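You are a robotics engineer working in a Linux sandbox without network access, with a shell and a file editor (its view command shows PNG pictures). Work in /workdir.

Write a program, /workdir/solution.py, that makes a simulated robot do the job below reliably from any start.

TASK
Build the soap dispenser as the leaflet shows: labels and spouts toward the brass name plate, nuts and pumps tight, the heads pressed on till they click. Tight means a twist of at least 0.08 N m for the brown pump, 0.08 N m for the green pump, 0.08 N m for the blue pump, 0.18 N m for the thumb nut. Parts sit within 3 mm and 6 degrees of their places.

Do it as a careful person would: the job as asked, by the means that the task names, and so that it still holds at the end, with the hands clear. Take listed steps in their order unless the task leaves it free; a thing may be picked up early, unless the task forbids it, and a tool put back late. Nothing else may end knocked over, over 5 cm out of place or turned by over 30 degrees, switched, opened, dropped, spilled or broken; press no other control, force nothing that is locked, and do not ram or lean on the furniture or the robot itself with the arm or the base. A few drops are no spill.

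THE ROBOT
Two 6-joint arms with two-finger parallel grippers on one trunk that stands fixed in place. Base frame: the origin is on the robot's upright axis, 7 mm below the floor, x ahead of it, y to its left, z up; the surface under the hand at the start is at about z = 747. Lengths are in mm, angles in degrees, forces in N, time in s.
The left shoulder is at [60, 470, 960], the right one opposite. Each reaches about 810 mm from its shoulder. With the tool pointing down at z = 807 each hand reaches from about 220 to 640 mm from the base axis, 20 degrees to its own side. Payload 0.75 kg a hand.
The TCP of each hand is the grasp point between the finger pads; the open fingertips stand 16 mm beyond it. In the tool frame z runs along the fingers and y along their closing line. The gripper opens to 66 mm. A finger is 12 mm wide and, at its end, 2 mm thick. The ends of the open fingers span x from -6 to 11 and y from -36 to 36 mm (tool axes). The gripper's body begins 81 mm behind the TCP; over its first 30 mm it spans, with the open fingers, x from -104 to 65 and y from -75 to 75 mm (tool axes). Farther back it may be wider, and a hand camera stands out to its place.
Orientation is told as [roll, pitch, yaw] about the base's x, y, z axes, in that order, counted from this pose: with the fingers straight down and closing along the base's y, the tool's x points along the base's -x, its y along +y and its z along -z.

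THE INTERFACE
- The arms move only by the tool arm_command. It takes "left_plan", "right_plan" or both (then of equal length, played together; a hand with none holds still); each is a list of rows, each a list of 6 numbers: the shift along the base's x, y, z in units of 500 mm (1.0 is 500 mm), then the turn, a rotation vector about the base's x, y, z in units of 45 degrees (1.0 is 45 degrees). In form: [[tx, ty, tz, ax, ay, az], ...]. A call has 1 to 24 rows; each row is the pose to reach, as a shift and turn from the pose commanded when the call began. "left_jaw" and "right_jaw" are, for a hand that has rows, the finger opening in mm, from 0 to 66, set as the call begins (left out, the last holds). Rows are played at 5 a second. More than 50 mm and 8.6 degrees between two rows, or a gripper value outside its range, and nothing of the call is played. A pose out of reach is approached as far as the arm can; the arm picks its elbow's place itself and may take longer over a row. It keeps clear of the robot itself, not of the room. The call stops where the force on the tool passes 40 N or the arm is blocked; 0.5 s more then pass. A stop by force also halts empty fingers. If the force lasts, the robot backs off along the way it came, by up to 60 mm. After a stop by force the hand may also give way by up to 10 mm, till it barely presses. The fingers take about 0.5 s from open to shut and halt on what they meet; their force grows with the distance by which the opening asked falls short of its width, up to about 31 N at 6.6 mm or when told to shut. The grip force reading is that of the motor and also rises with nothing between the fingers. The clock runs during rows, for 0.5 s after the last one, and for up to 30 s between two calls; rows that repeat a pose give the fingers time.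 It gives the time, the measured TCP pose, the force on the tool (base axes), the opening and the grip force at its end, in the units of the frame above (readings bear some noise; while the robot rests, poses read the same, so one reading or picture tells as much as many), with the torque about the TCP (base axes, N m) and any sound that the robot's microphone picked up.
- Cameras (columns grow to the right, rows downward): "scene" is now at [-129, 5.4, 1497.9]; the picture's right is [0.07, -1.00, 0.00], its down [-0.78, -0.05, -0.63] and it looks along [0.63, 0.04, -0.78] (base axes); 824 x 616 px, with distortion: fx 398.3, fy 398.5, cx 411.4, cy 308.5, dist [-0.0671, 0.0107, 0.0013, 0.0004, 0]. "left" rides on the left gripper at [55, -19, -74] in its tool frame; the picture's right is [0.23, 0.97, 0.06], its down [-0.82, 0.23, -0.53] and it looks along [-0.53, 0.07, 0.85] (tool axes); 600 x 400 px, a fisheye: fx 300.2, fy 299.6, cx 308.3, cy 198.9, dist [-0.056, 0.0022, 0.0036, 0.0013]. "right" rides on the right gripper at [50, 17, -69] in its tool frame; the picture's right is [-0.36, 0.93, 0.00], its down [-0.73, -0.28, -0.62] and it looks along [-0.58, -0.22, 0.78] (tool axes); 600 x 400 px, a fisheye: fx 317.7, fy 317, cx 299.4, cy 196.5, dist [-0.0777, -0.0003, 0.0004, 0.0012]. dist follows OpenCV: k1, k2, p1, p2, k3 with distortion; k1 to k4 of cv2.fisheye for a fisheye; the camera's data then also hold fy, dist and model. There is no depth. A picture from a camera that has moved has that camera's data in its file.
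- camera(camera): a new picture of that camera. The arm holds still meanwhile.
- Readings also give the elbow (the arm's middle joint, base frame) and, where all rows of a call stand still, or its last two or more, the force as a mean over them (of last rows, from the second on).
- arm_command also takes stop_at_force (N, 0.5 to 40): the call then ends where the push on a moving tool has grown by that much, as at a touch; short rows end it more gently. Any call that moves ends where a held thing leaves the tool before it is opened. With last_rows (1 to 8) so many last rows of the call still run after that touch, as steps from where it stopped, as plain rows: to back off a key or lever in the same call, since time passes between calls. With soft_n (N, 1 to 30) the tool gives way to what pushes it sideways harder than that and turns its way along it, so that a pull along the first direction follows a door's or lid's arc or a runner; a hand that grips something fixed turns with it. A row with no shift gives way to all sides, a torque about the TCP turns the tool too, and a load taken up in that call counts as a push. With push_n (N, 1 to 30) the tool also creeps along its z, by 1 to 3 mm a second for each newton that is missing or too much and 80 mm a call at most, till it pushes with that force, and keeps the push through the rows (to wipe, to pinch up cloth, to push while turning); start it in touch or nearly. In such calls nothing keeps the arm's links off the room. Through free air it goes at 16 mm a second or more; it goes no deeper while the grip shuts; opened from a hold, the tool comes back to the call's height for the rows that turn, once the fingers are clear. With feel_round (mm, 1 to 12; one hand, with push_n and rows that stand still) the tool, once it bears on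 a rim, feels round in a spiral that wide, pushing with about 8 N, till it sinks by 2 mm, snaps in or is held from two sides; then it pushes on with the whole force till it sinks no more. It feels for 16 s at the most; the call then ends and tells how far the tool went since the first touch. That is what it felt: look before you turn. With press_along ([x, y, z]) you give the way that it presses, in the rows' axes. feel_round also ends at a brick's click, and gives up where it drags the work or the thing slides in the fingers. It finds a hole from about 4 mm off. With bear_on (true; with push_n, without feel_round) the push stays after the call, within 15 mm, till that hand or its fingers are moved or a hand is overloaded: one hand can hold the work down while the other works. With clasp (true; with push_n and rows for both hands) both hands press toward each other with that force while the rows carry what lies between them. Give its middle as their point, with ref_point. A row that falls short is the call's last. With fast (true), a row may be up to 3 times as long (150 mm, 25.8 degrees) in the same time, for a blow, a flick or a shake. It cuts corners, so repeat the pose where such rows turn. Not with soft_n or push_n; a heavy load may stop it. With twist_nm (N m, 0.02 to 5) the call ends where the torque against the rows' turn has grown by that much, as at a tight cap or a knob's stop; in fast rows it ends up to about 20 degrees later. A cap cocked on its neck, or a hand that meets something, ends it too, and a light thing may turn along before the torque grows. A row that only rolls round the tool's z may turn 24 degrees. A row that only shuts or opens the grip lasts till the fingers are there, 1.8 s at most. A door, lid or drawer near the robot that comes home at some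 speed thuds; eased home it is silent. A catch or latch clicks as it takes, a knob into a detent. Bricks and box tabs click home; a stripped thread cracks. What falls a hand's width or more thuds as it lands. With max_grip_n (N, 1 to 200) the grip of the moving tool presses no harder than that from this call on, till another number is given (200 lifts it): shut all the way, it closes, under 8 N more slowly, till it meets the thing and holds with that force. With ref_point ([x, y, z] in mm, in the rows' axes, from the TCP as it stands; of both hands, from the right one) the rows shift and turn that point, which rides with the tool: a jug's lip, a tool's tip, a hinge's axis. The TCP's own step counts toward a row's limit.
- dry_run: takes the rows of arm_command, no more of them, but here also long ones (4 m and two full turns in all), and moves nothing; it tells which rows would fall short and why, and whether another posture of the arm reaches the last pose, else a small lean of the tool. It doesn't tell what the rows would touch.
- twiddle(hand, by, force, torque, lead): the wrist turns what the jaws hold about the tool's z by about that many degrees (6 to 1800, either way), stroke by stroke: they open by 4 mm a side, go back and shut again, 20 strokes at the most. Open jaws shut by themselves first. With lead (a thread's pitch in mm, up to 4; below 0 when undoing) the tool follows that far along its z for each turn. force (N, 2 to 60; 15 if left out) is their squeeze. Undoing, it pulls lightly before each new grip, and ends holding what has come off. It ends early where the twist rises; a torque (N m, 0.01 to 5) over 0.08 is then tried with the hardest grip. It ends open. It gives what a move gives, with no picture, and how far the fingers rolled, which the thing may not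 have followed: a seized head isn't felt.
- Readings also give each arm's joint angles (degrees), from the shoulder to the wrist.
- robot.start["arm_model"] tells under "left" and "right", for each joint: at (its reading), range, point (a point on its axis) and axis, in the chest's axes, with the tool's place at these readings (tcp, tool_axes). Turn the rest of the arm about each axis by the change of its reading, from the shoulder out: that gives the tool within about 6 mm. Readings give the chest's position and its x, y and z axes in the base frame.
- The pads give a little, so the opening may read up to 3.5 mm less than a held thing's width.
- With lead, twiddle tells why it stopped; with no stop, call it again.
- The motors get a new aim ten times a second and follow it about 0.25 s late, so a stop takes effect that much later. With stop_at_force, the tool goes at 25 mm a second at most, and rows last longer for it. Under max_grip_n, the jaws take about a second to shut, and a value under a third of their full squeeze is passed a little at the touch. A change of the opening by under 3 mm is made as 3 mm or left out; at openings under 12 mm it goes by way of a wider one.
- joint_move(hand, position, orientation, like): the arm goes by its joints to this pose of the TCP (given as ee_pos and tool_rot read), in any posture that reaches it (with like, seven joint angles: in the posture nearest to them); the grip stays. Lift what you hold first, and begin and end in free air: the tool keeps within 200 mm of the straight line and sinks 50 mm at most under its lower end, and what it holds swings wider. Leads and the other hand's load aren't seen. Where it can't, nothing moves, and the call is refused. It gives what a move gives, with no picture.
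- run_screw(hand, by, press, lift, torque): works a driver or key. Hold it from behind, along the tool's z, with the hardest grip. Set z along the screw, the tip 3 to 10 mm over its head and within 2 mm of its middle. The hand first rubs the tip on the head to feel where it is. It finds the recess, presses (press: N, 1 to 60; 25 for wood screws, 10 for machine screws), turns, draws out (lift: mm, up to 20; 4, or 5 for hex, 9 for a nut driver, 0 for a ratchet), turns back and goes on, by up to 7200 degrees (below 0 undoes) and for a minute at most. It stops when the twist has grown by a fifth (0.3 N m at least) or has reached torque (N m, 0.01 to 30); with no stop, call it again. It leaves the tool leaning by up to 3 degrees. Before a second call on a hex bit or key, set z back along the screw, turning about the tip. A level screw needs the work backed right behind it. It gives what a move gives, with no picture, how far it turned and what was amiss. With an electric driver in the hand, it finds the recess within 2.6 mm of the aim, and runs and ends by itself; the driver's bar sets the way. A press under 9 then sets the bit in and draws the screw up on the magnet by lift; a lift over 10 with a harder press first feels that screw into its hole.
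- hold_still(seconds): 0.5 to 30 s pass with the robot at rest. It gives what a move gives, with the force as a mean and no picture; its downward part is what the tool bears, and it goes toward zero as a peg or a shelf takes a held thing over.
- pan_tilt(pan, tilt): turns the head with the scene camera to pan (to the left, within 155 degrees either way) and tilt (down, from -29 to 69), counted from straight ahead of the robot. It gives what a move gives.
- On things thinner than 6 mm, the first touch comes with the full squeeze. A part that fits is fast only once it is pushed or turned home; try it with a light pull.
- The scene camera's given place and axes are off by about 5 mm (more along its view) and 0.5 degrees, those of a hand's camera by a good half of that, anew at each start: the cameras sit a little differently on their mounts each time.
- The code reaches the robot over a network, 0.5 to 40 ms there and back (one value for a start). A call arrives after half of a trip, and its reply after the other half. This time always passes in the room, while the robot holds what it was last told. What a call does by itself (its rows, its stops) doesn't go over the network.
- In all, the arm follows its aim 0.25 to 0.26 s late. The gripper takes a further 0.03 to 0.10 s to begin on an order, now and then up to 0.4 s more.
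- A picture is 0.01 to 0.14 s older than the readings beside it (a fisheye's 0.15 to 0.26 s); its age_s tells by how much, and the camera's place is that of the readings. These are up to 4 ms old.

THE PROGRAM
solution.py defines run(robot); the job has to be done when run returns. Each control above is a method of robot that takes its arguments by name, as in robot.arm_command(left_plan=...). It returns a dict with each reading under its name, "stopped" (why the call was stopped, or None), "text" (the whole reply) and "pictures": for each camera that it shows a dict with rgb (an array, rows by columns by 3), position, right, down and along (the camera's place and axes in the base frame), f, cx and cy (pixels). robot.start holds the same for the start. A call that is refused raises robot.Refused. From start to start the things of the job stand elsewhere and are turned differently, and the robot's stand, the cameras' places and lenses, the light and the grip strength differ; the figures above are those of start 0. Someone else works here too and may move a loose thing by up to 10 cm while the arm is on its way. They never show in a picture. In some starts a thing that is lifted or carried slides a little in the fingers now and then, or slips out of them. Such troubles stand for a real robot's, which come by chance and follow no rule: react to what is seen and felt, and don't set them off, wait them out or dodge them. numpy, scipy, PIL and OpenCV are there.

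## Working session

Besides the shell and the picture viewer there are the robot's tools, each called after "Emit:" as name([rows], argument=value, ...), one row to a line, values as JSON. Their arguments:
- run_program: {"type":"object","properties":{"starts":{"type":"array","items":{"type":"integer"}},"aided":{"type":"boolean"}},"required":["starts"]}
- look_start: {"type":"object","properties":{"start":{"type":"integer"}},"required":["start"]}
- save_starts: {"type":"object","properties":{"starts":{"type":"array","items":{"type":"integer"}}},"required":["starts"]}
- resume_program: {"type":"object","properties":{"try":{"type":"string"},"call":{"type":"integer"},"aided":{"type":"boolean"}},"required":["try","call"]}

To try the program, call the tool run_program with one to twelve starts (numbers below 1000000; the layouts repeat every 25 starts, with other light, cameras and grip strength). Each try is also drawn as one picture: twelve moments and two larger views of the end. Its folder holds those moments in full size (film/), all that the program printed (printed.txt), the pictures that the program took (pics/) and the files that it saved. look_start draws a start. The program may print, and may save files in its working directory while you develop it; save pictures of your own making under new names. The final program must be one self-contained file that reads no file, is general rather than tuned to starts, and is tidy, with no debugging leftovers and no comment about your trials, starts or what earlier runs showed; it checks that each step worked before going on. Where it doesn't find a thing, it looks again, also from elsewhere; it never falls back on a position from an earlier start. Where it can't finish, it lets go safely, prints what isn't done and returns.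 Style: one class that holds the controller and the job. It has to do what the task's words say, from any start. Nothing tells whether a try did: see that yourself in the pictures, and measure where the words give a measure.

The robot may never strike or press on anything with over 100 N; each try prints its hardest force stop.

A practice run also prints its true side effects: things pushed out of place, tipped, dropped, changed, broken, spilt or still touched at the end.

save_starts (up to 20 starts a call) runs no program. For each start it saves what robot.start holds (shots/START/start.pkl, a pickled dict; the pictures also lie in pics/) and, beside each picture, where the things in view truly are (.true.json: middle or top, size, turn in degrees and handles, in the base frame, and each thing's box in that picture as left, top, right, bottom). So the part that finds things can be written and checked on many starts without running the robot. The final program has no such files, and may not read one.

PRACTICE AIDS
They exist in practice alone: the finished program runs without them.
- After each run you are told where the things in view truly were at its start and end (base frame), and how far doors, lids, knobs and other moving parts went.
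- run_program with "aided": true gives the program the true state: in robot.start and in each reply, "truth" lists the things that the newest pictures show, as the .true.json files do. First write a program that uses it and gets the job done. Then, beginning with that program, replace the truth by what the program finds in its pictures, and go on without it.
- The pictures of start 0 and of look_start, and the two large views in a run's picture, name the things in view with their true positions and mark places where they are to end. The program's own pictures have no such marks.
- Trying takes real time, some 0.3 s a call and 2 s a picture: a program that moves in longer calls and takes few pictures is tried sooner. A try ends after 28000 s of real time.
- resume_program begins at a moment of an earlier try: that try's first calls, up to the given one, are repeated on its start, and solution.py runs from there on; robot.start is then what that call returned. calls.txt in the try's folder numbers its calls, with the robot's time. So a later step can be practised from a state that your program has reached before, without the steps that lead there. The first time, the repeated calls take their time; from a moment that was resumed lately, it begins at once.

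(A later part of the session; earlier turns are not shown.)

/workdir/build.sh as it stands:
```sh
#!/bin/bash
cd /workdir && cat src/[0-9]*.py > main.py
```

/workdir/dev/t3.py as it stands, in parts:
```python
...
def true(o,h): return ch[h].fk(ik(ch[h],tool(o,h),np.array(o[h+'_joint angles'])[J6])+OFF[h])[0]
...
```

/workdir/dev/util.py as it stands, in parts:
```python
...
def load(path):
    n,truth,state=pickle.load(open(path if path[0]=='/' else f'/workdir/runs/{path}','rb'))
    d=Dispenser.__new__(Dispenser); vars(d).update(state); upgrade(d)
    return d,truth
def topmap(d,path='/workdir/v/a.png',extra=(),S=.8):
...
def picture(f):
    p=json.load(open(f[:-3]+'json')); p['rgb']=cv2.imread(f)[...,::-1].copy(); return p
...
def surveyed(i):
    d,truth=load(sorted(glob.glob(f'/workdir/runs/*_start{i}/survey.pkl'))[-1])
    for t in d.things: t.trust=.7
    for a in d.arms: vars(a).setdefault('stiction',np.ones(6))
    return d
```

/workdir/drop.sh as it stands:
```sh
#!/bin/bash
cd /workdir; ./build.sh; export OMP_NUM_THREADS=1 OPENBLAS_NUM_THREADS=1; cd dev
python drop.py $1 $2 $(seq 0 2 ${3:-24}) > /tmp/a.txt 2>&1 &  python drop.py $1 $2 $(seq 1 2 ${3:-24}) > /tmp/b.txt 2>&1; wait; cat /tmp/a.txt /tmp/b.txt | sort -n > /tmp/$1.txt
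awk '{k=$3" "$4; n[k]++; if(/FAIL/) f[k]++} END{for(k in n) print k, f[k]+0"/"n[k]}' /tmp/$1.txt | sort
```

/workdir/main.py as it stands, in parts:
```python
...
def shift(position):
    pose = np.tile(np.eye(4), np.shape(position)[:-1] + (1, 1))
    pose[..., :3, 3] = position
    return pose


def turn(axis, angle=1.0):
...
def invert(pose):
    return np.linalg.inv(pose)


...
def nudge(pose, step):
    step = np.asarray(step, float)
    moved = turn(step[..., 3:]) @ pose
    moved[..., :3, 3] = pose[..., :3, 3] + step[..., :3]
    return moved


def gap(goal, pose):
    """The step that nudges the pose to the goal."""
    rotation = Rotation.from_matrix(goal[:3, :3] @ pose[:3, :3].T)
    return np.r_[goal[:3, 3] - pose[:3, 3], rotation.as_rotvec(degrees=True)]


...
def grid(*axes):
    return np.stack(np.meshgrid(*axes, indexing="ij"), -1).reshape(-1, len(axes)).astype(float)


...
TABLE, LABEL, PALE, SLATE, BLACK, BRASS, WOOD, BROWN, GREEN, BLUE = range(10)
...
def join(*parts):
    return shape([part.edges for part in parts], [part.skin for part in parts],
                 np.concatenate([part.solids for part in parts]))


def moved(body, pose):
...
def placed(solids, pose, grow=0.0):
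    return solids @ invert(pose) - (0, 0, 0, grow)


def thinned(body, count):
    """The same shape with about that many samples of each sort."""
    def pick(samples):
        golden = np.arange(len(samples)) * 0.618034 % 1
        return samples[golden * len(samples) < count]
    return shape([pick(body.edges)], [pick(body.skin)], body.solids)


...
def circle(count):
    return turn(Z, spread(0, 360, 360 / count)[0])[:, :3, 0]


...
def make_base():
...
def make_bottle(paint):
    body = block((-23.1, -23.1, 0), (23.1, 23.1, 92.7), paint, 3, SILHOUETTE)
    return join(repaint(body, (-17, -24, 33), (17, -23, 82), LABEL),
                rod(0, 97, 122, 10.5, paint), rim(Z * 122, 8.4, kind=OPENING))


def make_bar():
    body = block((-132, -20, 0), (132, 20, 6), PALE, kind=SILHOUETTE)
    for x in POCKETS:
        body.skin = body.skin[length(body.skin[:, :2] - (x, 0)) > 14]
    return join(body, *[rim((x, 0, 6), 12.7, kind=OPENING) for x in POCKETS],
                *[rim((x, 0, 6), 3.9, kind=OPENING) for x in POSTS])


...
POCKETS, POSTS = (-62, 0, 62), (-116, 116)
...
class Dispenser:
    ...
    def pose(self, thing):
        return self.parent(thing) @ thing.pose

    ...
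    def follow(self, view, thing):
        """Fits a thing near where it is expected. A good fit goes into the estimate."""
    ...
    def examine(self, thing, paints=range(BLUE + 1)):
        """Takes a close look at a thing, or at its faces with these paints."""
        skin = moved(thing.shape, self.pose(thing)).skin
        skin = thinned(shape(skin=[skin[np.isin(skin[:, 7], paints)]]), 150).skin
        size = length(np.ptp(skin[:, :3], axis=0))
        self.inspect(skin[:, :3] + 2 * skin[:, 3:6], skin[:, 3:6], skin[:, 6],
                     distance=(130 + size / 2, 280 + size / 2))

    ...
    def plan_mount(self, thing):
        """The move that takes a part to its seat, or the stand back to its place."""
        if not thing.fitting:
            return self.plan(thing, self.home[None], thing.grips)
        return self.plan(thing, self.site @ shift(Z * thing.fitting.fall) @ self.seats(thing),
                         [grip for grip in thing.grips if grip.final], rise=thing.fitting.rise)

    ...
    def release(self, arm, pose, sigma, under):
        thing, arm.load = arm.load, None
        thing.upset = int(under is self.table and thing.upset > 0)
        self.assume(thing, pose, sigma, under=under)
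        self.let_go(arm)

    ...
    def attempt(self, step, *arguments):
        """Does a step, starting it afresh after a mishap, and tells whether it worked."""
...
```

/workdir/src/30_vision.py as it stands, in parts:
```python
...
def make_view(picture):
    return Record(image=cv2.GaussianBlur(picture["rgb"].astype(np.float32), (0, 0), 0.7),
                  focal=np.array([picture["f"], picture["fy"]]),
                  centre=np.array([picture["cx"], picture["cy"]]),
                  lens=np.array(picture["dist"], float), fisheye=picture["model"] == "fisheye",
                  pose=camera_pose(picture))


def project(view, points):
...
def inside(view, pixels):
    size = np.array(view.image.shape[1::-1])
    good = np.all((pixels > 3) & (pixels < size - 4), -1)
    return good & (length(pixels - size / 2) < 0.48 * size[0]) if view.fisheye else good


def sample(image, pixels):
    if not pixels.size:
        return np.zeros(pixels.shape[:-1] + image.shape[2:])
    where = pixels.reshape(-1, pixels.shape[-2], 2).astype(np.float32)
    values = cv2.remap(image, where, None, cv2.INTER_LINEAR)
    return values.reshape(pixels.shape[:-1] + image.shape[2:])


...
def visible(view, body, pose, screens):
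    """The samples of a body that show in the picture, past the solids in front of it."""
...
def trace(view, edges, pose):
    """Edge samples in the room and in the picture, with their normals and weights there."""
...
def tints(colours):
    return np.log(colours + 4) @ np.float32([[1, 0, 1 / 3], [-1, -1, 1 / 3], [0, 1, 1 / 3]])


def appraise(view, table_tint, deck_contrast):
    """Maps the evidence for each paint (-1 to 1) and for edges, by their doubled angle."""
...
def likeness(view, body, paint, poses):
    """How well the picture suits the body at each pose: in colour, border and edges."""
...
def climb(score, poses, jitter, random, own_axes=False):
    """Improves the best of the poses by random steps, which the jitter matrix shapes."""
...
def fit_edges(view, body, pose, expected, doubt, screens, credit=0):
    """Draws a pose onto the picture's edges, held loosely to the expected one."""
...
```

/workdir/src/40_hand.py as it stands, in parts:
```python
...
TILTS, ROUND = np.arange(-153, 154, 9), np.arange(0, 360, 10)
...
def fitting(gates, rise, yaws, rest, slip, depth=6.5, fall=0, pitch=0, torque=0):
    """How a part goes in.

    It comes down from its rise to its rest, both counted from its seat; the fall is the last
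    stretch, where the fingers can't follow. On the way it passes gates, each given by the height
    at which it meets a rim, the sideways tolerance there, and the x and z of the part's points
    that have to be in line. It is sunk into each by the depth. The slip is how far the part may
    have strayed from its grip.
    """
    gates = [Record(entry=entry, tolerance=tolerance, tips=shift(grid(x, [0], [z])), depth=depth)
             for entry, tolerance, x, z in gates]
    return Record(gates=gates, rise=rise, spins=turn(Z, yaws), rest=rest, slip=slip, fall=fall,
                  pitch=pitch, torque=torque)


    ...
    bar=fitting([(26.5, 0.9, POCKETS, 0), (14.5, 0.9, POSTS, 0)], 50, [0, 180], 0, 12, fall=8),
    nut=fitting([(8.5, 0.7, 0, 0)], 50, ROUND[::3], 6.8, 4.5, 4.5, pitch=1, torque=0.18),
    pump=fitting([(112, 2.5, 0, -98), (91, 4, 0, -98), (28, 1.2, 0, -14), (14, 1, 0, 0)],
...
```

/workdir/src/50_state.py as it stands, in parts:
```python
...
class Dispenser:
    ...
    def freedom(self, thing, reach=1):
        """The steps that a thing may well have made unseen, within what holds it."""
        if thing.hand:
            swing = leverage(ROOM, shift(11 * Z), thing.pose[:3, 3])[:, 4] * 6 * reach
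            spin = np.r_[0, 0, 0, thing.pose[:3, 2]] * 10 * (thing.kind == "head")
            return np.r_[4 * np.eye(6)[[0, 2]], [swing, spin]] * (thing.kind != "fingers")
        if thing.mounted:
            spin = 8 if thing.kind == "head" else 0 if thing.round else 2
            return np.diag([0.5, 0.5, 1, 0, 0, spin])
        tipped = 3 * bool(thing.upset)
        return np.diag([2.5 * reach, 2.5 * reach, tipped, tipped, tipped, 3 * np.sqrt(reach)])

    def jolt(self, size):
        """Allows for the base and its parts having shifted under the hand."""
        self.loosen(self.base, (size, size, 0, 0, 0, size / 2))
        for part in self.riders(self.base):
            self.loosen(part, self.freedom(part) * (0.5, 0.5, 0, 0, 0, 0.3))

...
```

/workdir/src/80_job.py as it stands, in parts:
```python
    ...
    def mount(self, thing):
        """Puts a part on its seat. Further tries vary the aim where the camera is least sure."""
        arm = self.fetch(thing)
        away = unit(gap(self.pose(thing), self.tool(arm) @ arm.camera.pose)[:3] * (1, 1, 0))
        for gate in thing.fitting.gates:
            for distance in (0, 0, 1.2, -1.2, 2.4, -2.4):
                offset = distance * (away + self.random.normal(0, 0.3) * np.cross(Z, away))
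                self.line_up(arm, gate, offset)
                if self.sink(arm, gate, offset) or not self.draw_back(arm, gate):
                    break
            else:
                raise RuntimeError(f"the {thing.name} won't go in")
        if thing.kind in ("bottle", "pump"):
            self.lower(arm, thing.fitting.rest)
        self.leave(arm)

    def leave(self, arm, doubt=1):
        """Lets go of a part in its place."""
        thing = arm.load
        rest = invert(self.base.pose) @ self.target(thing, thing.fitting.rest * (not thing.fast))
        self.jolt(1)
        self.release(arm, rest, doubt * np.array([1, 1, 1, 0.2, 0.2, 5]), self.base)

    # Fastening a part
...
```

```bash
cd /workdir; cat dev/util.py; python - <<'E'
import json,glob
f=sorted(glob.glob('/workdir/shots/*/pics/*scene*.true.json'))[0]
print(open(f).read()[:900])
E
```

```text
import sys; sys.path.insert(0,'/workdir')
from main import *
import pickle,json,os,glob,time
np.set_printoptions(precision=2,suppress=True,linewidth=200)
def rtool(o,h):
    T=shift(o[h+'_ee_pos']); T[:3,:3]=Rotation.from_euler('xyz',o[h+'_tool_rot'],degrees=True).as_matrix(); return T@DOWN
def kind_of(n):
    for k,v in [('base','base'),('bottle','bottle'),('lock','bar'),('nut','nut'),('head','head'),('stand','stand'),('pump','pump'),('rest','rest'),('leaflet','leaflet')]:
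        if k in n: return v
def colour_of(n): return {'brown':BROWN,'green':GREEN,'blue':BLUE}.get(n.split()[0])
def true_pose(t,yaw=None):
    k=kind_of(t['name']); c=np.array(t['centre']); z=c[2]-t['size'][2]/2; yaw=t['yaw'] if yaw is None else yaw
    if k=='pump' and t['tilt']>45: return shift(c)@turn(Z,yaw)@turn(Y,90)@shift(Z*31)
    if k=='pump': return shift(c+Z*31)
    return shift([c[0],c[1],z])@turn(Z,yaw)@shift(Y*11.5*(k=='head'))
def shot_truth(i):
    out={}
    for c in ['scene','left','right']:
        for t in json.load(open(f'/workdir/shots/{i}/pics/000_{c}.true.json'))['things']:
            if kind_of(t['name']): out[(t['name'],tuple(t['centre']))]=t
    return list(out.values())
def shape_of(t):
    k=kind_of(t['name']); c=colour_of(t['name'])
    return dict(base=make_base,bar=make_bar,stand=make_stand,nut=make_nut,bottle=lambda:make_bottle(c),pump=lambda:make_pump(c),head=lambda:make_head(c),leaflet=make_leaflet)[k]()
PAL=np.array([(150,190,210),(255,255,255),(255,0,255),(110,80,80),(0,0,0),(0,255,255),(0,140,255),(0,0,180),(0,180,0),(255,60,0)],np.uint8)
def paintmap(v):
    im=PAL[np.where(v.paints[TABLE]>0,0,v.paints.argmax(0))]; im[(v.paints[BROWN]>0)&(v.paints[WOOD]>0)]=(80,80,255); im[v.paints.max(0)<=0]=(128,128,128); return im
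def overlay(d,v,S=1.5,gamma=.75):
    im=cv2.resize((255*(v.image[...,::-1]/255)**gamma).astype(np.uint8),None,fx=S,fy=S,interpolation=cv2.INTER_CUBIC)
    for t in d.known():
        P=d.pose(t); b=visible(v,t.shape,P,d.screens(v,t))
        if not len(b.edges): continue
        uv=trace(v,b.edges,P)[1]
        for p in uv: cv2.circle(im,tuple(((p+.5)*S*16-8).astype(int)),12,(0,0,255) if not t.trust else (0,255,255),-1,cv2.LINE_AA,4)
        cv2.putText(im,f'{t.fit:.2f}',tuple((uv.min(0)*S).astype(int)),0,.4,(255,0,255))
    return im
def compare(d,truth,shiftz=True):
    out=[]; E=[]
    for t in d.things:
        c=[u for u in truth if kind_of(u['name'])==t.kind and (t.kind=='nut' or colour_of(u['name']) in(None,t.paint))]
        if not c: continue
        if not t.found: out.append(f'{t.name}:MISSING'); continue
        P=d.pose(t); c.sort(key=lambda u:length(np.array(u['centre'])-P[:3,3])); u=c[0]
        if t.kind=='pump': e=np.r_[carry(P,-31*Z)-u['centre'],0]
        elif t.kind=='leaflet': e=np.r_[carry(P,[0,96.5,132.5])-u['centre'],(heading(P[:3,0])-u['yaw']+180)%360-180]
        else:
            g=gap(P,true_pose(u)); m={'nut':1e-9,'bar':180,'stand':180}.get(t.kind,360); e=np.r_[g[:3],(g[5]+m/2)%m-m/2]
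        E.append((t,e))
    med=np.median([e[:3] for t,e in E],0) if E else 0
    return out,med,[(t,e-np.r_[med,0]) for t,e in E]
def short(t):
    w=t.name.split(); return {'brown':'r','green':'g','blue':'b','first':'1','second':'2'}.get(w[0],'')+{'bottle':'B','pump':'P','head':'H','nut':'N','leaflet':'lf','base':'base','stand':'st','bar':'bar'}[w[-1]]+':'
def upgrade(d):
    new=Dispenser(Record(start=pickle.load(open('/workdir/shots/0/start.pkl','rb'))))
    for a,b in zip(d.frames+d.arms,new.frames+new.arms):
        for k,v in vars(b).items():
            if k not in vars(a) or k in('grips','shape','fitting','places','rests','twins'): setattr(a,k,v)
        if hasattr(a,'votes') and len(a.votes)!=len(a.twins): a.votes=b.votes
    for k,v in vars(new).items(): vars(d).setdefault(k,v)
    if d.deck_contrast is None: d.deck_contrast=np.array([-0.059,0.189,-0.971])
    d.parts=d.bottles+[d.bar]+d.nuts+d.pumps+d.heads
    for b,p,h in zip(d.bottles,d.pumps,d.heads): p.support,h.support=b,p
    if d.home is None and d.ceiling==70:
        d.home=d.stand.pose; d.bar_rest=[placed(BAR_REST,d.bar.pose)]
        for t in d.things: t.trust=t.trust or .7
    if d.bar_rest and len(d.bar_rest[0])==1:
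        s=d.bar_rest[0][0]; P=np.eye(4); P[:3,:3]=s[3:6,:3].T; P[:3,3]=P[:3,:3]@(-s[3:6,3]-(100,62,-5)); d.bar_rest=[placed(BAR_REST,P)]
    if len(d.fixtures)>3: d.fixtures,d.bar_rest=d.fixtures[:3],[d.fixtures[3:]]
def load(path):
    n,truth,state=pickle.load(open(path if path[0]=='/' else f'/workdir/runs/{path}','rb'))
    d=Dispenser.__new__(Dispenser); vars(d).update(state); upgrade(d)
    return d,truth
def topmap(d,path='/workdir/v/a.png',extra=(),S=.8):
    W,H=int(1500*S),int(900*S); im=np.full((H,W,3),255,np.uint8)
    px=lambda p:(int((750-p[1])*S),int((900-p[0])*S))
    for c,b in zip(d.cells,d.bare): cv2.circle(im,px(c),int(7*S),(200,235,245) if b>.3 else (200,200,200) if b<-.3 else (245,245,245),-1)
    for a in d.arms: cv2.circle(im,px(a.shoulder[:3,3]),int(555*S),(0,200,0)); cv2.circle(im,px(a.shoulder[:3,3]),8,(0,0,0),-1); cv2.circle(im,px(d.tool(a)[:3,3]),6,(0,0,255),2)
    for t in d.known():
        P=d.pose(t); sk=t.shape.skin; pts=carry(P,sk[:,:3])
        for i in np.argsort(pts[:,2]): cv2.circle(im,px(pts[i]),2,[int(v) for v in PAL[int(sk[i,7])]*.9],-1)
        cv2.putText(im,short(t),px(P[:3,3]),0,.4,(0,0,0))
    for p in extra: cv2.circle(im,px(p),2,(0,0,255),-1)
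    cv2.imwrite(path,im)
def picture(f):
    p=json.load(open(f[:-3]+'json')); p['rgb']=cv2.imread(f)[...,::-1].copy(); return p
class Replay:
    """serves the logged replies and pictures of a run"""
    def __init__(s,run):
        s.log=pickle.load(open(f'/workdir/runs/{run}/log.pkl','rb')); s.pics=sorted(f for f in glob.glob(f'/workdir/runs/{run}/pics/*.png') if '/000_' not in f)
        s.pics.sort(key=lambda f:int(os.path.basename(f).split('_')[0]))
        k=sum(l[1]=='camera' for l in s.log); s.pics=s.pics[-k:]
        n=int(run.split('start')[1]); f=f'/workdir/runs/{run}/start.pkl'
        s.start=pickle.load(open(f if os.path.exists(f) else f'/workdir/shots/{n}/start.pkl','rb')); s.i=s.j=0
    def __getattr__(s,name):
        def f(**k):
            n,nm,kk,o=s.log[s.i]; s.i+=1
            if nm=='camera': o=dict(o,pictures={kk['camera']:picture(s.pics[s.j])}); s.j+=1
            return o
        return f
def replay(run,cls=Dispenser,d=None,upto=1e9):
    r=Replay(run)
    if d is None: d=cls(r)
    d.robot=r
    while r.i<len(r.log) and r.log[r.i][0]<=upto:
        n,nm,k,o=r.log[r.i]; r.n=n
        if nm=='camera': d.look({a.name:a for a in d.arms}.get(k['camera']))
        else: d.call(nm)
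    return d
def looks(run):
    """{call: loader} for every look of a run"""
    f=open(f'/workdir/runs/{run}/looks.pkl','rb'); L=[]
    while f.peek(1): L.append(pickle.load(f))
    pics=sorted(glob.glob(f'/workdir/runs/{run}/pics/*.png'),key=lambda f:int(os.path.basename(f).split('_')[0]))[-len(L):]
    def get(l,p):
        v=make_view(picture(p)); v.pose=l[2]; appraise(v,l[5],l[6] if len(l)>6 else np.array([-0.059,0.189,-0.971])); v.things=l[3]; v.tools=l[4]; v.cam=l[1]
        v.solids={n:placed(shape_of(dict(name=n)).solids,P,.7) for n,P in l[3].items()}
        for i,(T,o) in enumerate(l[4]): v.solids[i]=placed(join(*[moved(b,shift(Y*s*o/2)) for s,b in FINGERS.items()]).solids,T,.7)
        v.screens=lambda name:np.concatenate([s for n,s in v.solids.items() if n!=name])
        return v
    return {l[0]:(lambda l=l,p=p:get(l,p)) for l,p in zip(L,pics)}
def surveyed(i):
    d,truth=load(sorted(glob.glob(f'/workdir/runs/*_start{i}/survey.pkl'))[-1])
    for t in d.things: t.trust=.7
    for a in d.arms: vars(a).setdefault('stiction',np.ones(6))
    return d
{"time_s": 0.0, "things": [{"name": "dispenser base", "centre": [348.0, 108.0, 808.0], "size": [270.0, 78.0, 122.0], "yaw": -5.0, "tilt": 0, "foot_top_z": [747.0, 868.0], "box": [346, 276, 406, 407]}, {"name": "brown bottle", "centre": [417.0, 459.0, 808.0], "size": [48.0, 48.0, 122.0], "yaw": 147.0, "tilt": 0, "foot_top_z": [747.0, 869.0], "box": [211, 281, 251, 329]}, {"name": "green bottle", "centre": [421.0, 290.0, 808.0], "size": [48.0, 48.0, 122.0], "yaw": -147.0, "tilt": 0, "foot_top_z": [747.0, 869.0], "box": [286, 284, 319, 332]}, {"name": "blue bottle", "centre": [572.0, 447.0, 808.0], "size": [48.0, 48.0, 122.0], "yaw": -36.0, "tilt": 0, "foot_top_z": [747.0, 869.0], "box": [240, 234, 274, 280]}, {"name":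 "lock bar", "centre": [282.0, 335.0, 764.0], "size": [264.0, 40.0, 6.0], "yaw": 100.0, "tilt": 0, "foot_top_z": [761.0, 767.0], "box": [205, 353, 332, 382]}, {"name": "brown 
```

```bash
cd /workdir; sed -n 75,300p src/30_vision.py
```

```text
    quality *= np.minimum(view.focal[0] / length(ray), 1) * inside(view, project(view, points))
    quality[quality > 0] *= ~hidden(solids, view.pose[:3, 3], points[quality > 0])
    return quality


def outline(edges, eye):
    """Where the edge samples lie as seen from the eye, and which of them show."""
    point, along, face, other = np.split(edges[:, :12], 4, 1)
    radius, kind = edges[:, 12], edges[:, 13]
    ray = unit(eye - point)
    one, two = np.sum(face * ray, -1), np.sum(other * ray, -1)
    outward = unit(np.cross(along, ray))
    sign = np.where(kind == FLANK, 1, np.sign(np.sum((face + other) * outward, -1)))
    shows = np.select([kind == SILHOUETTE, kind == CREASE, kind == OPENING],
                      [one * two < 0, np.maximum(one, two) > 0, one > 0.08], True)
    return point + outward * (sign * radius)[..., None], shows


def visible(view, body, pose, screens):
    """The samples of a body that show in the picture, past the solids in front of it."""
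    eye = carry(invert(pose), view.pose[:3, 3])
    solids = np.r_[placed(body.solids, pose, -0.6), screens]

    def clear(points, shows):
        points = carry(pose, points)
        shows &= inside(view, project(view, points))
        shows[shows] = ~hidden(solids, view.pose[:3, 3], points[shows])
        return shows

    return shape([body.edges[clear(*outline(body.edges, eye))]],
                 [body.skin[clear(body.skin[:, :3], footprint(body.skin, eye) > 0)]])


def footprint(skin, eye):
    """The solid angle of each skin sample. Glancing faces mirror the room and count less."""
    ray = eye - skin[:, :3]
    facing = np.sum(unit(ray) * skin[:, 3:6], -1)
    return skin[:, 6] * np.maximum(facing - 0.25, 0) / np.sum(ray ** 2, -1)


def trace(view, edges, pose):
    """Edge samples in the room and in the picture, with their normals and weights there."""
    points = carry(pose, outline(edges, carry(invert(pose), view.pose[:3, 3]))[0])
    pixels = project(view, points)
    along = project(view, points + edges[:, 3:6] @ pose[:3, :3].T * 0.1) - pixels
    weight = np.minimum(length(along) * edges[:, 14] * 10 / 4, 1)
    return points, pixels, unit(along[:, ::-1] * (-1, 1)), weight


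def match(view, pixels, normals, reach):
    """How far the picture's edges lie along the normals, and how sure each one is."""
    offsets = np.arange(-np.ceil(2.5 * reach) - 2, np.ceil(2.5 * reach) + 2.1, 0.5)
    colours = sample(view.image, pixels[:, None] + normals[:, None] * offsets[:, None])
    slope = length(colours[:, 2:] - colours[:, :-2])
    before, middle, after = slope[:, :-2], slope[:, 1:-1], slope[:, 2:]
    fine = 0.25 * (before - after) / np.minimum(before - 2 * middle + after, -1e-6)
    places = offsets[2:-2] + np.clip(fine, -0.5, 0.5)
    votes = ((middle > before) & (middle >= after)) * (middle ** 2 / (middle ** 2 + 50)) ** 2
    votes = votes * np.sqrt(middle / 20) * np.exp(-0.5 * (places / reach) ** 2)
    total = votes.sum(-1)
    return np.sum(votes * places, -1) / (total + 1e-9), total / (total + 0.15)


def slopes(view, points, pixels, normals, pivot):
    """How far each edge moves along its normal for a step of its body about the pivot."""
    moved = project(view, points + 0.1 * np.eye(3)[:, None]) - pixels
    gradient = np.sum(moved * normals, -1).T * 10
    return np.c_[gradient, np.radians(np.cross(points - pivot, gradient))]


# Colour. A tint is the log of red over green, of blue over green and of the brightness. The
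# table's is counted from its own mean in each camera, and all others from the robot's grey deck,
# which takes out the light and the camera's cast. Each paint has a mean tint, a tolerance, and
# the paints that it can't be told from.

PAINTS = {
    TABLE: ((0, 0, -0.15), (0.025, 0.03, 0.25), [LABEL]),
    LABEL: ((0.05, -0.13, 0.92), (0.04, 0.07, 0.2), [TABLE, PALE]),
    PALE: ((0.02, -0.075, 0.97), (0.04, 0.07, 0.25), [LABEL]),
    SLATE: ((-0.015, -0.02, 0.17), (0.037, 0.065, 0.3), []),
    BLACK: ((0.02, -0.05, -0.83), (0.06, 0.1, 0.35), [SLATE]),
    BRASS: ((0.2, -0.72, 0.25), (0.055, 0.18, 0.55), []),
    WOOD: ((0.255, -0.39, 0.32), (0.055, 0.09, 0.35), [BROWN, BRASS]),
    BROWN: ((0.4, -0.42, 0.12), (0.11, 0.17, 0.35), [WOOD]),
    GREEN: ((-0.21, -0.33, 0.3), (0.11, 0.09, 0.35), []),
    BLUE: ((-0.24, 0.2, 0.27), (0.12, 0.13, 0.35), []),
}


def tints(colours):
    return np.log(colours + 4) @ np.float32([[1, 0, 1 / 3], [-1, -1, 1 / 3], [0, 1, 1 / 3]])


def appraise(view, table_tint, deck_contrast):
    """Maps the evidence for each paint (-1 to 1) and for edges, by their doubled angle."""
    height, width = view.image.shape[:2]
    valid = inside(view, grid(range(height), range(width))[:, ::-1]).reshape(height, width)
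    tint = np.moveaxis(tints(view.image) - np.float32(table_tint), -1, 0).copy()
    distance, view.paints = np.empty((2, len(PAINTS), height, width), np.float32)
    for paint, (mean, tolerances, _) in PAINTS.items():
        centres = np.float32(mean + deck_contrast * (paint != TABLE))
        distance[paint] = np.sqrt(sum(((channel - centre) / tolerance) ** 2 for
                                      channel, centre, tolerance in zip(tint, centres, tolerances)))
    for paint, (_, _, akin) in PAINTS.items():
        rivals = [other for other in PAINTS if other != paint and other not in akin]
        nearest = np.minimum(distance[rivals].min(0), 5)
        view.paints[paint] = np.clip(nearest - distance[paint], -1, 1) * valid
    glare = valid & (tint[2] > -0.35) & (distance[TABLE] > 2.5)
    view.paints[SLATE:] = np.maximum(view.paints[SLATE:], np.where(glare, 0.15, -1))
    across, down = cv2.Sobel(view.image, -1, 1, 0) / 8, cv2.Sobel(view.image, -1, 0, 1) / 8
    power = np.sum(across ** 2 + down ** 2, -1) + 40
    grain = np.dstack([np.sum(down ** 2 - across ** 2, -1), -2 * np.sum(across * down, -1)])
    grain *= (valid / power)[..., None]
    view.grain = 0.6 * (cv2.GaussianBlur(grain, (0, 0), 0.8) + cv2.GaussianBlur(grain, (0, 0), 3))


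def likeness(view, body, paint, poses):
    """How well the picture suits the body at each pose: in colour, border and edges."""
    points, shows = outline(body.edges, carry(invert(poses), view.pose[:3, 3])[..., None, :])
    pixels = project(view, carry(poses, points))
    along = project(view, carry(poses, points + body.edges[:, 3:6])) - pixels
    span, (u, v) = shows * length(along) * body.edges[:, 14], np.moveaxis(unit(along), -1, 0)
    grain = view.grain[cells(view, pixels)]
    edges = grain[..., 0] * (u * u - v * v) + grain[..., 1] * 2 * u * v
    one, other = (view.paints[paint][cells(view, pixels + np.stack([-v, u], -1) * side)]
                  for side in (-2.5, 2.5))
    return (0.3 * colouring(view, body, poses)
            + np.sum(span * (0.5 * edges + 0.1 * abs(one - other)), -1) / (span.sum(-1) + 1e-9))


def colouring(view, body, poses, paint=None):
    """The mean evidence for the skin's own paints, or for another one."""
    area = footprint(body.skin, carry(invert(poses), view.pose[:3, 3])[..., None, :])
    where = cells(view, project(view, carry(poses, body.skin[:, :3])))
    evidence = view.paints[(paint or body.skin[:, 7].astype(int), *where)]
    return np.sum(area * evidence, -1) / (area.sum(-1) + 1e-12)


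def climb(score, poses, jitter, random, own_axes=False):
    """Improves the best of the poses by random steps, which the jitter matrix shapes."""
    scores = score(poses)
    for count, scale in zip((24, 16, 10, 6, 4, 3, 2, 2, 1), np.geomspace(1, 0.08, 9)):
        poses = poses[np.argsort(-scores)[:count]]
        steps = random.normal(0, scale, (len(poses), 12 + 80 // count, 6)) @ jitter
        steps[:, 0] = 0
        trials = poses[:, None] @ nudge(ROOM, steps) if own_axes else nudge(poses[:, None], steps)
        scores = score(trials)
        poses, scores = trials[np.arange(len(poses)), scores.argmax(1)], scores.max(1)
    return poses[0]


def edge_pull(view, edges, pose, reach):
    """What the edges tell about a step of their body, allowing for the model's own errors."""
    points, pixels, normals, weight = trace(view, edges, pose)
    offsets, sure = match(view, pixels, normals, reach)
    rates = slopes(view, points, pixels, normals, pose[:3, 3])
    weighted = rates.T * weight * sure / (0.6 * reach) ** 2
    ray = points.mean(0) - view.pose[:3, 3]
    size = 2 * length(points - points.mean(0)).mean() + 1
    errors = np.diag(np.repeat([0.1 + length(ray) / 1000, 10 / size], 3) ** 2)
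    errors[:3, :3] += np.outer(ray, ray) * (0.5 * length(ray) / view.focal[0] / size) ** 2
    lever = leverage(ROOM, shift(points.mean(0)), pose[:3, 3])
    damping = np.linalg.inv(np.eye(6) + weighted @ rates @ lever @ errors @ lever.T)
    return damping @ weighted @ rates, damping @ weighted @ offsets


def fit_edges(view, body, pose, expected, doubt, screens, credit=0):
    """Draws a pose onto the picture's edges, held loosely to the expected one."""
    part = visible(view, body, pose, screens)
    if extent(view, part, pose) > 5:
        for reach in (2.5, 2, 1.5, 1.2, 1, 1, 1):
            weights, force = edge_pull(view, part.edges, pose, reach)
            pose = nudge(pose, np.linalg.solve(np.eye(6) + doubt @ weights,
                                               doubt @ force + gap(expected, pose)))
        part = visible(view, body, pose, screens)
    fit, seen = agreement(view, part, pose, credit), share(view, part, body, pose)
    return Record(pose=pose, part=part, fit=fit, share=seen,
                  worth=fit * min(0.5 + seen, 1) * min(0.6 + extent(view, part, pose) / 100, 1))


def extent(view, body, pose):
    """The length of the edges in the picture, in stretches of four pixels."""
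    return trace(view, body.edges, pose)[3].sum()


def agreement(view, body, pose, credit):
    """Near 1 where the visible samples find their edges and, beyond the credit, their colour."""
    _, pixels, normals, weight = trace(view, body.edges, pose)
    if weight.sum() < 5:
        return 0
    across = np.c_[normals[:, 1] ** 2 - normals[:, 0] ** 2, -2 * normals.prod(-1)]
    aligned = np.sum(unit(view.grain[cells(view, pixels)]) * across, -1) > 0.5
    edges = np.average(match(view, pixels, normals, 0.8)[1] * aligned, weights=weight)
    return edges * np.clip(0.6 + colouring(view, body, pose), credit, 1)


def share(view, part, whole, pose):
    """How much of the side that faces the camera is in sight."""
    eye = carry(invert(pose), view.pose[:3, 3])
    return footprint(part.skin, eye).sum() / (footprint(whole.skin, eye).sum() + 1e-12)


def marking(view, thing, pose, screens):
    """Pixels that speak for the thing's mark at this pose; negative if against it.

    A label or plate is told by its paint, or by how its hue differs from the face around it.
    A hole is told by being darker.
    """
    skin = thing.shape.skin
    face = skin[skin[:, 3:6] @ unit(skin[skin[:, 7] == thing.mark, 3:6].sum(0)) > 0.99]
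    face = visible(view, shape(skin=[face], solids=thing.shape.solids), pose, screens).skin
    mark, around = face[face[:, 7] == thing.mark], face[face[:, 7] == thing.paint]
    if len(mark) < np.sum(skin[:, 7] == thing.mark) / 2 or len(around) < 6:
        return 0
    seen = [np.median(tints(sample(view.image, project(view, carry(pose, part[:, :3])))), 0)
            for part in (mark, around)]
    expected = np.subtract(PAINTS[thing.mark][0], PAINTS[thing.paint][0]) * (1, 1, 0)
    expected = -Z if thing.mark == BLACK else expected
    contrast = (seen[0] - seen[1]) @ expected / (expected @ expected)
    area = footprint(mark, carry(invert(pose), view.pose[:3, 3])).sum() * view.focal.prod()
    return area * np.clip(4 * contrast - 1.2, colouring(view, shape(skin=[mark]), pose), 1)


def blank(view, bodies):
    """A copy of the view without the colour that these bodies account for."""
    mask = np.zeros(view.image.shape[:2], np.uint8)
```

```bash
cd /workdir; sed -n 1,74p src/30_vision.py; cat > dev/t80.py <<'E'
from util import *
# cocked bar in 054_start163: fit the base, then compare hypotheses for the bar
rng=np.random.default_rng(0)
B=shift((372,61,749))@turn(Z,29); bar=make_bar()
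body=join(make_base(),*[moved(make_bottle(c),shift((x,0,12))) for c,x in zip((BROWN,GREEN,BLUE),POCKETS)])
seat=shift(Z*107.5)
hyp=[seat]+[seat@shift(Z*7.25)@turn(Y,a) for a in (3.58,-3.58)]
ims=[]
for n in sys.argv[1:]:
    v=make_view(picture(f'/workdir/runs/054_start163/pics/{n}.png'))
    spots=grid(range(230,720,14),range(-520,520,14),[749]); spots=spots[inside(v,project(v,spots))]
    t=tints(sample(v.image,project(v,spots))); tint=np.median(t[t[:,2]>=np.percentile(t[:,2],40)],0)
    appraise(v,tint,np.array([-0.059,0.189,-0.971]))
    whole=join(body,moved(bar,hyp[1])); none=placed(bar.solids,shift(-Z*999))
    P=B
    for s in (1,.4):
        part=thinned(visible(v,whole,P,none),200); J=np.diag([6,6,6,1.5,1.5,1.5])*s
        P=climb(lambda p:likeness(v,part,SLATE,p),nudge(P,rng.normal(0,1,(3000,6))@J),J/2,rng)
    f=fit_edges(v,whole,P,P,J@J,none); P=f.pose
    sc=placed(body.solids,P,.7); out=[]
    for h in hyp:
        D=np.diag([1.2,1.2,1,.4,.4,.6])**2; g=fit_edges(v,bar,P@h,P@h,D,sc); out.append((round(g.fit,2),gap(invert(P)@g.pose,seat).round(1)))
    print(n,round(f.fit,2),gap(P,B).round(1),*out)
    im=cv2.resize(v.image[...,::-1].astype(np.uint8),None,fx=1.2,fy=1.2)
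    for b,p,c in ((whole,P,(0,255,255)),(bar,P@seat,(0,0,255))):
        for q in trace(v,visible(v,b,p,none).edges,p)[1]: cv2.circle(im,tuple((q*1.2).astype(int)),1,c,-1)
    ims.append(im)
cv2.imwrite('/workdir/v/a.png',np.vstack([np.hstack(ims[i:i+2]) for i in range(0,len(ims),2)]))
E
export OMP_NUM_THREADS=1; python dev/t80.py 361_left 504_left 584_left 673_left
```

```text
# Pictures

def camera_pose(picture):
    left, _, right = np.linalg.svd(np.c_[picture["right"], picture["down"], picture["along"]])
    pose = shift(picture["position"])
    pose[:3, :3] = left @ right
    return pose


def make_view(picture):
    return Record(image=cv2.GaussianBlur(picture["rgb"].astype(np.float32), (0, 0), 0.7),
                  focal=np.array([picture["f"], picture["fy"]]),
                  centre=np.array([picture["cx"], picture["cy"]]),
                  lens=np.array(picture["dist"], float), fisheye=picture["model"] == "fisheye",
                  pose=camera_pose(picture))


def project(view, points):
    local, k = carry(invert(view.pose), points), view.lens
    if view.fisheye:
        radius = np.maximum(length(local[..., :2]), 1e-9)
        angle = np.arctan2(radius, local[..., 2])
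        bent = angle * np.polyval([*k[::-1], 1], np.minimum(angle ** 2, 2))
        return local[..., :2] * (bent / radius)[..., None] * view.focal + view.centre
    flat = local[..., :2] / np.maximum(local[..., 2:], 1)
    square = np.minimum(np.sum(flat ** 2, -1, keepdims=True), 2.5)
    bent = flat * (np.polyval([k[4], k[1], k[0], 1], square) + 2 * flat @ k[[[3], [2]]])
    return (bent + square * k[[3, 2]]) * view.focal + view.centre


def rays(view, pixels):
    matrix = np.r_[np.c_[np.diag(view.focal), view.centre], [Z]]
    undistort = cv2.fisheye.undistortPoints if view.fisheye else cv2.undistortPoints
    flat = undistort(np.reshape(pixels, (-1, 1, 2)).astype(float), matrix, view.lens)[:, 0]
    return unit(np.c_[flat, np.ones(len(flat))]) @ view.pose[:3, :3].T


def inside(view, pixels):
    size = np.array(view.image.shape[1::-1])
    good = np.all((pixels > 3) & (pixels < size - 4), -1)
    return good & (length(pixels - size / 2) < 0.48 * size[0]) if view.fisheye else good


def sample(image, pixels):
    if not pixels.size:
        return np.zeros(pixels.shape[:-1] + image.shape[2:])
    where = pixels.reshape(-1, pixels.shape[-2], 2).astype(np.float32)
    values = cv2.remap(image, where, None, cv2.INTER_LINEAR)
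    return values.reshape(pixels.shape[:-1] + image.shape[2:])


def cells(view, pixels):
    """Row and column of each pixel; those outside fall on the picture's blank border."""
    height, width = view.image.shape[:2]
    whole = np.clip(pixels + 0.5, 0, (width - 1, height - 1)).astype(int)
    return whole[..., 1], whole[..., 0]


def hidden(solids, eye, points):
    """Which points a solid hides from the eye."""
    planes = solids.reshape(-1, 4).astype(np.float32)
    start = (planes[:, :3] @ eye + planes[:, 3]).astype(np.float32)
    end = points.astype(np.float32) @ planes[:, :3].T + planes[:, 3]
    crossing = start / np.where(start == end, 1e-9, start - end)
    enter = np.where(start > 0, np.where(end > 0, 2, crossing), 0)
    leave = np.where((start <= 0) & (end > 0), crossing, 1)
    size = (len(points), len(solids), SIDES + 2)
    return np.any(enter.reshape(size).max(-1) < leave.reshape(size).min(-1), -1)


def sight(view, solids, points, normals):
    """How well the view shows each point of a surface, from 0 to 1."""
    ray = view.pose[:3, 3] - points
    quality = np.clip(2 * np.sum(unit(ray) * normals, -1) - 0.4, 0, 1)
361_left 0.63 [-1.3  3.6 -3.2  0.8  1.6 -1.6] (np.float64(0.78), array([ 0.2, -0. ,  5.6,  0.8,  2.8, -0. ])) (np.float64(0.78), array([-0.1, -0.1,  7. ,  0.7,  3.3,  0. ])) (np.float64(0.53), array([ 0.3, -0.1,  8.7,  0.7, -3. , -0.1]))
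504_left 0.6 [ 6.9  7.1 -2.8  1.4  0.9 -1.4] (np.float64(0.0), array([-0. , -0.2, -0.2,  0. ,  0.1, -0.1])) (np.float64(0.0), array([ 0. ,  0. ,  7.3, -0. ,  3.6,  0. ])) (0, array([ 0. , -0. ,  7.2, -0. , -3.6, -0. ]))
584_left 0 [ 1.1 10.1  4.8  0.6  2.   3.8] (0, array([ 0.,  0.,  0., -0., -0., -0.])) (0, array([ 0. ,  0. ,  7.2, -0. ,  3.6, -0. ])) (0, array([ 0. ,  0. ,  7.2,  0. , -3.6,  0. ]))
673_left 0.46 [-6.1  4.  -1.3  0.3  1.4 -1.7] (np.float64(0.26), array([-0. , -0.9,  1. ,  0.4, -0.2,  0.2])) (np.float64(0.33), array([ 0.1, -1.8,  6.9, -0.4,  3.6,  0.7])) (np.float64(0.25), array([ 0.4, -2.1,  5.7, -0.4, -2.1,  1.5]))
```

View /workdir/v/a.png

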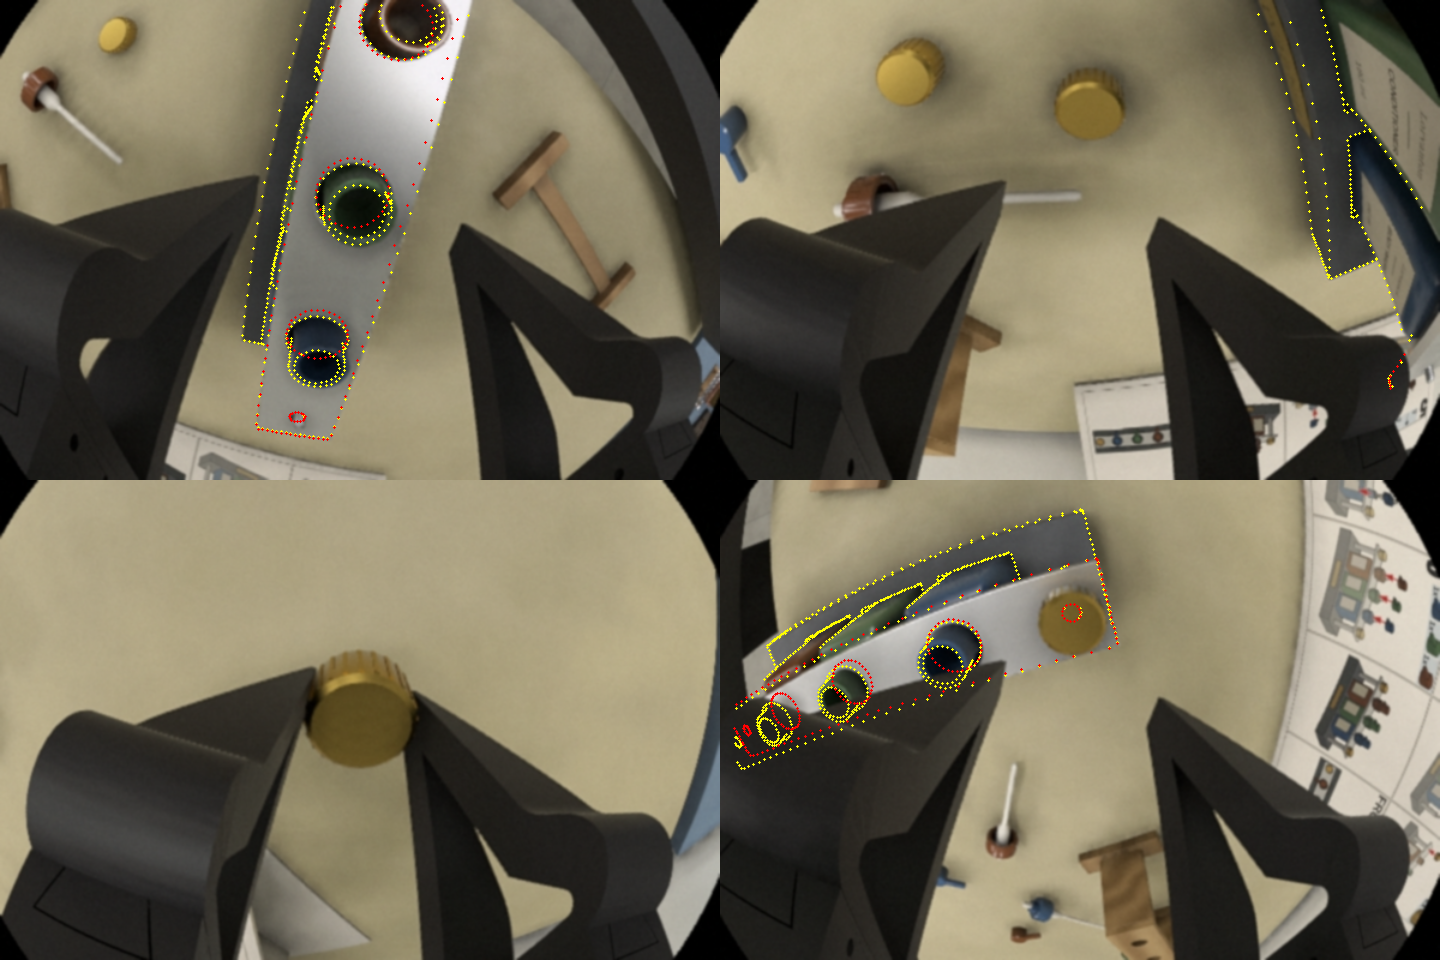

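```bash
cd /workdir; cat > dev/t81.py <<'E'
from dry import *
d=surveyed(13); d.__class__=Dry; d.out=[]; d.looks=d.rows=d.moves=0
z=d.table.pose[2,3]
d.base.pose=d.site=shift((372,61,z))@turn(Z,29)
for t in d.bottles+[d.bar]:
    t.mounted=t.done=True; t.pose=t.seat=shift(t.places[0])
n1,n2=d.nuts; n1.mounted=n1.done=True; n1.pose=n1.seat=shift(n1.places[1]); print(d.pose(n1)[:3,3])
n2.pose=shift((469,437,z))
for dz in (0,1,2,2.5,3,3.5,4):
    d.bar.pose=shift(Z*(107.5+dz))
    print(dz,[ (m:=d.plan_mount(n2)) and round(m.cost,1) for _ in range(3)])
E
export OMP_NUM_THREADS=1; python dev/t81.py
```

```text
[473.46 117.24 860.14]
0 [np.float64(1.5), np.float64(1.5), np.float64(1.5)]
1 [np.float64(1.9), np.float64(1.9), np.float64(1.9)]
2 [np.float64(2.6), np.float64(2.5), np.float64(2.6)]
2.5 [np.float64(2.9), np.float64(2.9), np.float64(2.9)]
3 [None, None, None]
3.5 [None, None, None]
4 [None, None, None]
```

```bash
cd /workdir; ./e <<'E'
sub('src/50_state.py','''            return np.diag([0.5, 0.5, 1, 0, 0, spin])
''','''            cocked = 1.5 * (thing is self.bar and not thing.done)
            return np.diag([0.5, 0.5, 1 + 2 * cocked, cocked, cocked, spin])
''')
sub('src/80_job.py','''        self.leave(arm)

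    def leave(self, arm, doubt=1):
        """Lets go of a part in its place."""
''','''        self.leave(arm)
        if thing is self.bar:
            self.examine(thing)

    def leave(self, arm, doubt=1):
        """Lets go of a part in its place. The bar may stay cocked, with one end on a post."""
''')
sub('src/80_job.py','''        self.jolt(1)
        self.release(arm, rest, doubt * np.array([1, 1, 1, 0.2, 0.2, 5]), self.base)
''','''        sigma = (1, 1, 4, 1, 2, 2) if thing is self.bar else (1, 1, 1, 0.2, 0.2, 5)
        self.jolt(1)
        self.release(arm, rest, doubt * np.array(sigma), self.base)
''')
sub('src/40_hand.py','''    nut=fitting([(8.5, 0.7, 0, 0)], 50, ROUND[::3], 6.8, 4.5, 4.5, pitch=1, torque=0.18),''','''    nut=fitting([(8.5, 0.7, 0, 0)], 50, ROUND[::3], 6.8, 4.5, 4.5, fall=3, pitch=1, torque=0.18),''')
sub('src/40_hand.py','''stretch, where the fingers can't follow.''','''stretch, where the fingers don't follow.''')
E
grep -n "cocked\|fall" src/*.py; cat ex/drops.py
```

```text
src/30_vision.py:53:    """Row and column of each pixel; those outside fall on the picture's blank border."""
src/40_hand.py:115:def fitting(gates, rise, yaws, rest, slip, depth=6.5, fall=0, pitch=0, torque=0):
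src/40_hand.py:118:    It comes down from its rise to its rest, both counted from its seat; the fall is the last
src/40_hand.py:126:    return Record(gates=gates, rise=rise, spins=turn(Z, yaws), rest=rest, slip=slip, fall=fall,
src/40_hand.py:132:    bar=fitting([(26.5, 0.9, POCKETS, 0), (14.5, 0.9, POSTS, 0)], 50, [0, 180], 0, 12, fall=8),
src/40_hand.py:133:    nut=fitting([(8.5, 0.7, 0, 0)], 50, ROUND[::3], 6.8, 4.5, 4.5, fall=3, pitch=1, torque=0.18),
src/50_state.py:128:            cocked = 1.5 * (thing is self.bar and not thing.done)
src/50_state.py:129:            return np.diag([0.5, 0.5, 1 + 2 * cocked, cocked, cocked, spin])
src/60_moving.py:67:        """Runs a path through free air. What the joints fall short shows their friction."""
src/70_handling.py:125:        return self.plan(thing, self.site @ shift(Z * thing.fitting.fall) @ self.seats(thing),
src/80_job.py:122:                thing.seat = shift(-Z * thing.fitting.fall) @ invert(self.site) @ move.goal
src/80_job.py:225:        """Lets go of a part in its place. The bar may stay cocked, with one end on a post."""
src/80_job.py:372:        """Takes a thing to have fallen, and to lie somewhere below where it was."""
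# practice only: every part is let fall once on its first carry, to exercise the recovery
LIMITS[:] = [70, 6000]
def let_fall(d, arm):
    t = arm.load; d.dropped.append(t.name); d.say('DROP', t.name, d.pose(t)[:3, 3])
    d.jaw(arm, d.opening(arm) + 9); d.jaw(arm, 0)
    if d.opening(arm) > 4.5:
        d.jaw(arm, 66); d.glide(arm, shift(35 * Z) @ d.tool(arm)); d.jaw(arm, 0)
    raise RuntimeError('practice drop')
_pick, _route = Dev.pick, Dev.follow_route
def pick(d, t, move):
    _pick(d, t, move)
    if t is d.current and t.name not in d.dropped and d.dice.random() < .0: let_fall(d, move.arm)
def follow_route(d, arm, goal, jaw):
    t = arm.load
    if t is not None and t is d.current and d.dropped.count(t.name) < 1 + (t is d.bar) and sys._getframe(2).f_code.co_name == 'fetch':
        path = d.route(arm, goal, 0); arm.haven = None
        places = carry(arm.root.pose, forward(path + arm.bias)[2][:, :3, 3])
        path = path[:1 + np.argmax(length(places - places[-1]) < d.dice.uniform(5, 130))]
        for piece in np.array_split(path, len(path) // 17 + 1): d.swing(arm, piece)
        let_fall(d, arm)
    _route(d, arm, goal, jaw)
Dev.pick, Dev.follow_route = pick, follow_route
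def experiment(d):
    if not hasattr(d, 'dropped'):
        d.dropped, d.dice = [], np.random.default_rng(int(abs(d.reading['left_ee_pos'][0]) * 10 + abs(d.reading['left_force'][0]) * 1000))
        d.attempt(d.survey); d.attempt(d.place_base)
        d.dropped = [t.name for t in d.bottles if d.dice.random() < .5]
    for p in d.parts[[q is d.current for q in d.parts].index(True) if d.current else 0:]:
        if p.done or (p.support and not p.support.done) or (p.kind == 'nut' and not d.bar.done): continue
        t0 = d.reading['t']
        ok = d.attempt(d.install, p); d.say('RESULT', p.name, 'ok' if ok and p.done else 'FAIL', int(d.reading['t'] - t0))
        if not ok: d.attempt(d.recover)
    for step in (d.recover, d.overview, d.restore_stand, d.overview): d.attempt(step)
    d.verdict()
```

```bash
cd /workdir; ./build.sh; cat > dev/t82.py <<'E'
from dry import *
import io,contextlib
# dry recovery from checkpoints of the drop practice
CASES=[('053_start153/trouble605','first nut'),('053_start152/trouble552','first nut'),('053_start152/trouble603','first nut'),('053_start154/trouble414','green bottle'),('053_start154/trouble589','green bottle'),('053_start154/trouble1660','blue head'),('053_start159/trouble1269','brown head'),('053_start156/trouble1485','blue pump')]
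for i in map(int,sys.argv[2:]):
    f,name=CASES[i]
    d,truth=load(f+'.pkl'); d.__class__=Dry; d.out=[]; d.looks=d.rows=d.moves=0; d.robot=Record(Refused=KeyError); d.random=np.random.default_rng(int(sys.argv[1])); t0=time.time()
    t=[x for x in d.things if x.name==name][0]; P=d.pose(t)
    topmap(d,f'/tmp/c{i}.png',S=.6)
    with contextlib.redirect_stdout(io.StringIO()):
        d.attempt(d.recover); ok=d.attempt(d.install,t)
    print(i,f,name,P[:3,3].round(),P[:3,2].round(1),'OK' if ok else 'FAIL',f'cpu {time.time()-t0:.0f} moves {d.moves}',' '.join(d.out)[:600],flush=True)
E
export OMP_NUM_THREADS=1; (python dev/t82.py 0 0 2 4 6 > /tmp/a.txt 2>&1 & python dev/t82.py 0 1 3 5 7 >/tmp/b.txt 2>&1; wait); cat /tmp/a.txt /tmp/b.txt | sort -n; cat drop.sh; cat dev/drop*.py | head -70
```

```text
Still running in the background as job /tmp/bash_jobs.1000/2e23a4a99be8 (pid 24686).
```

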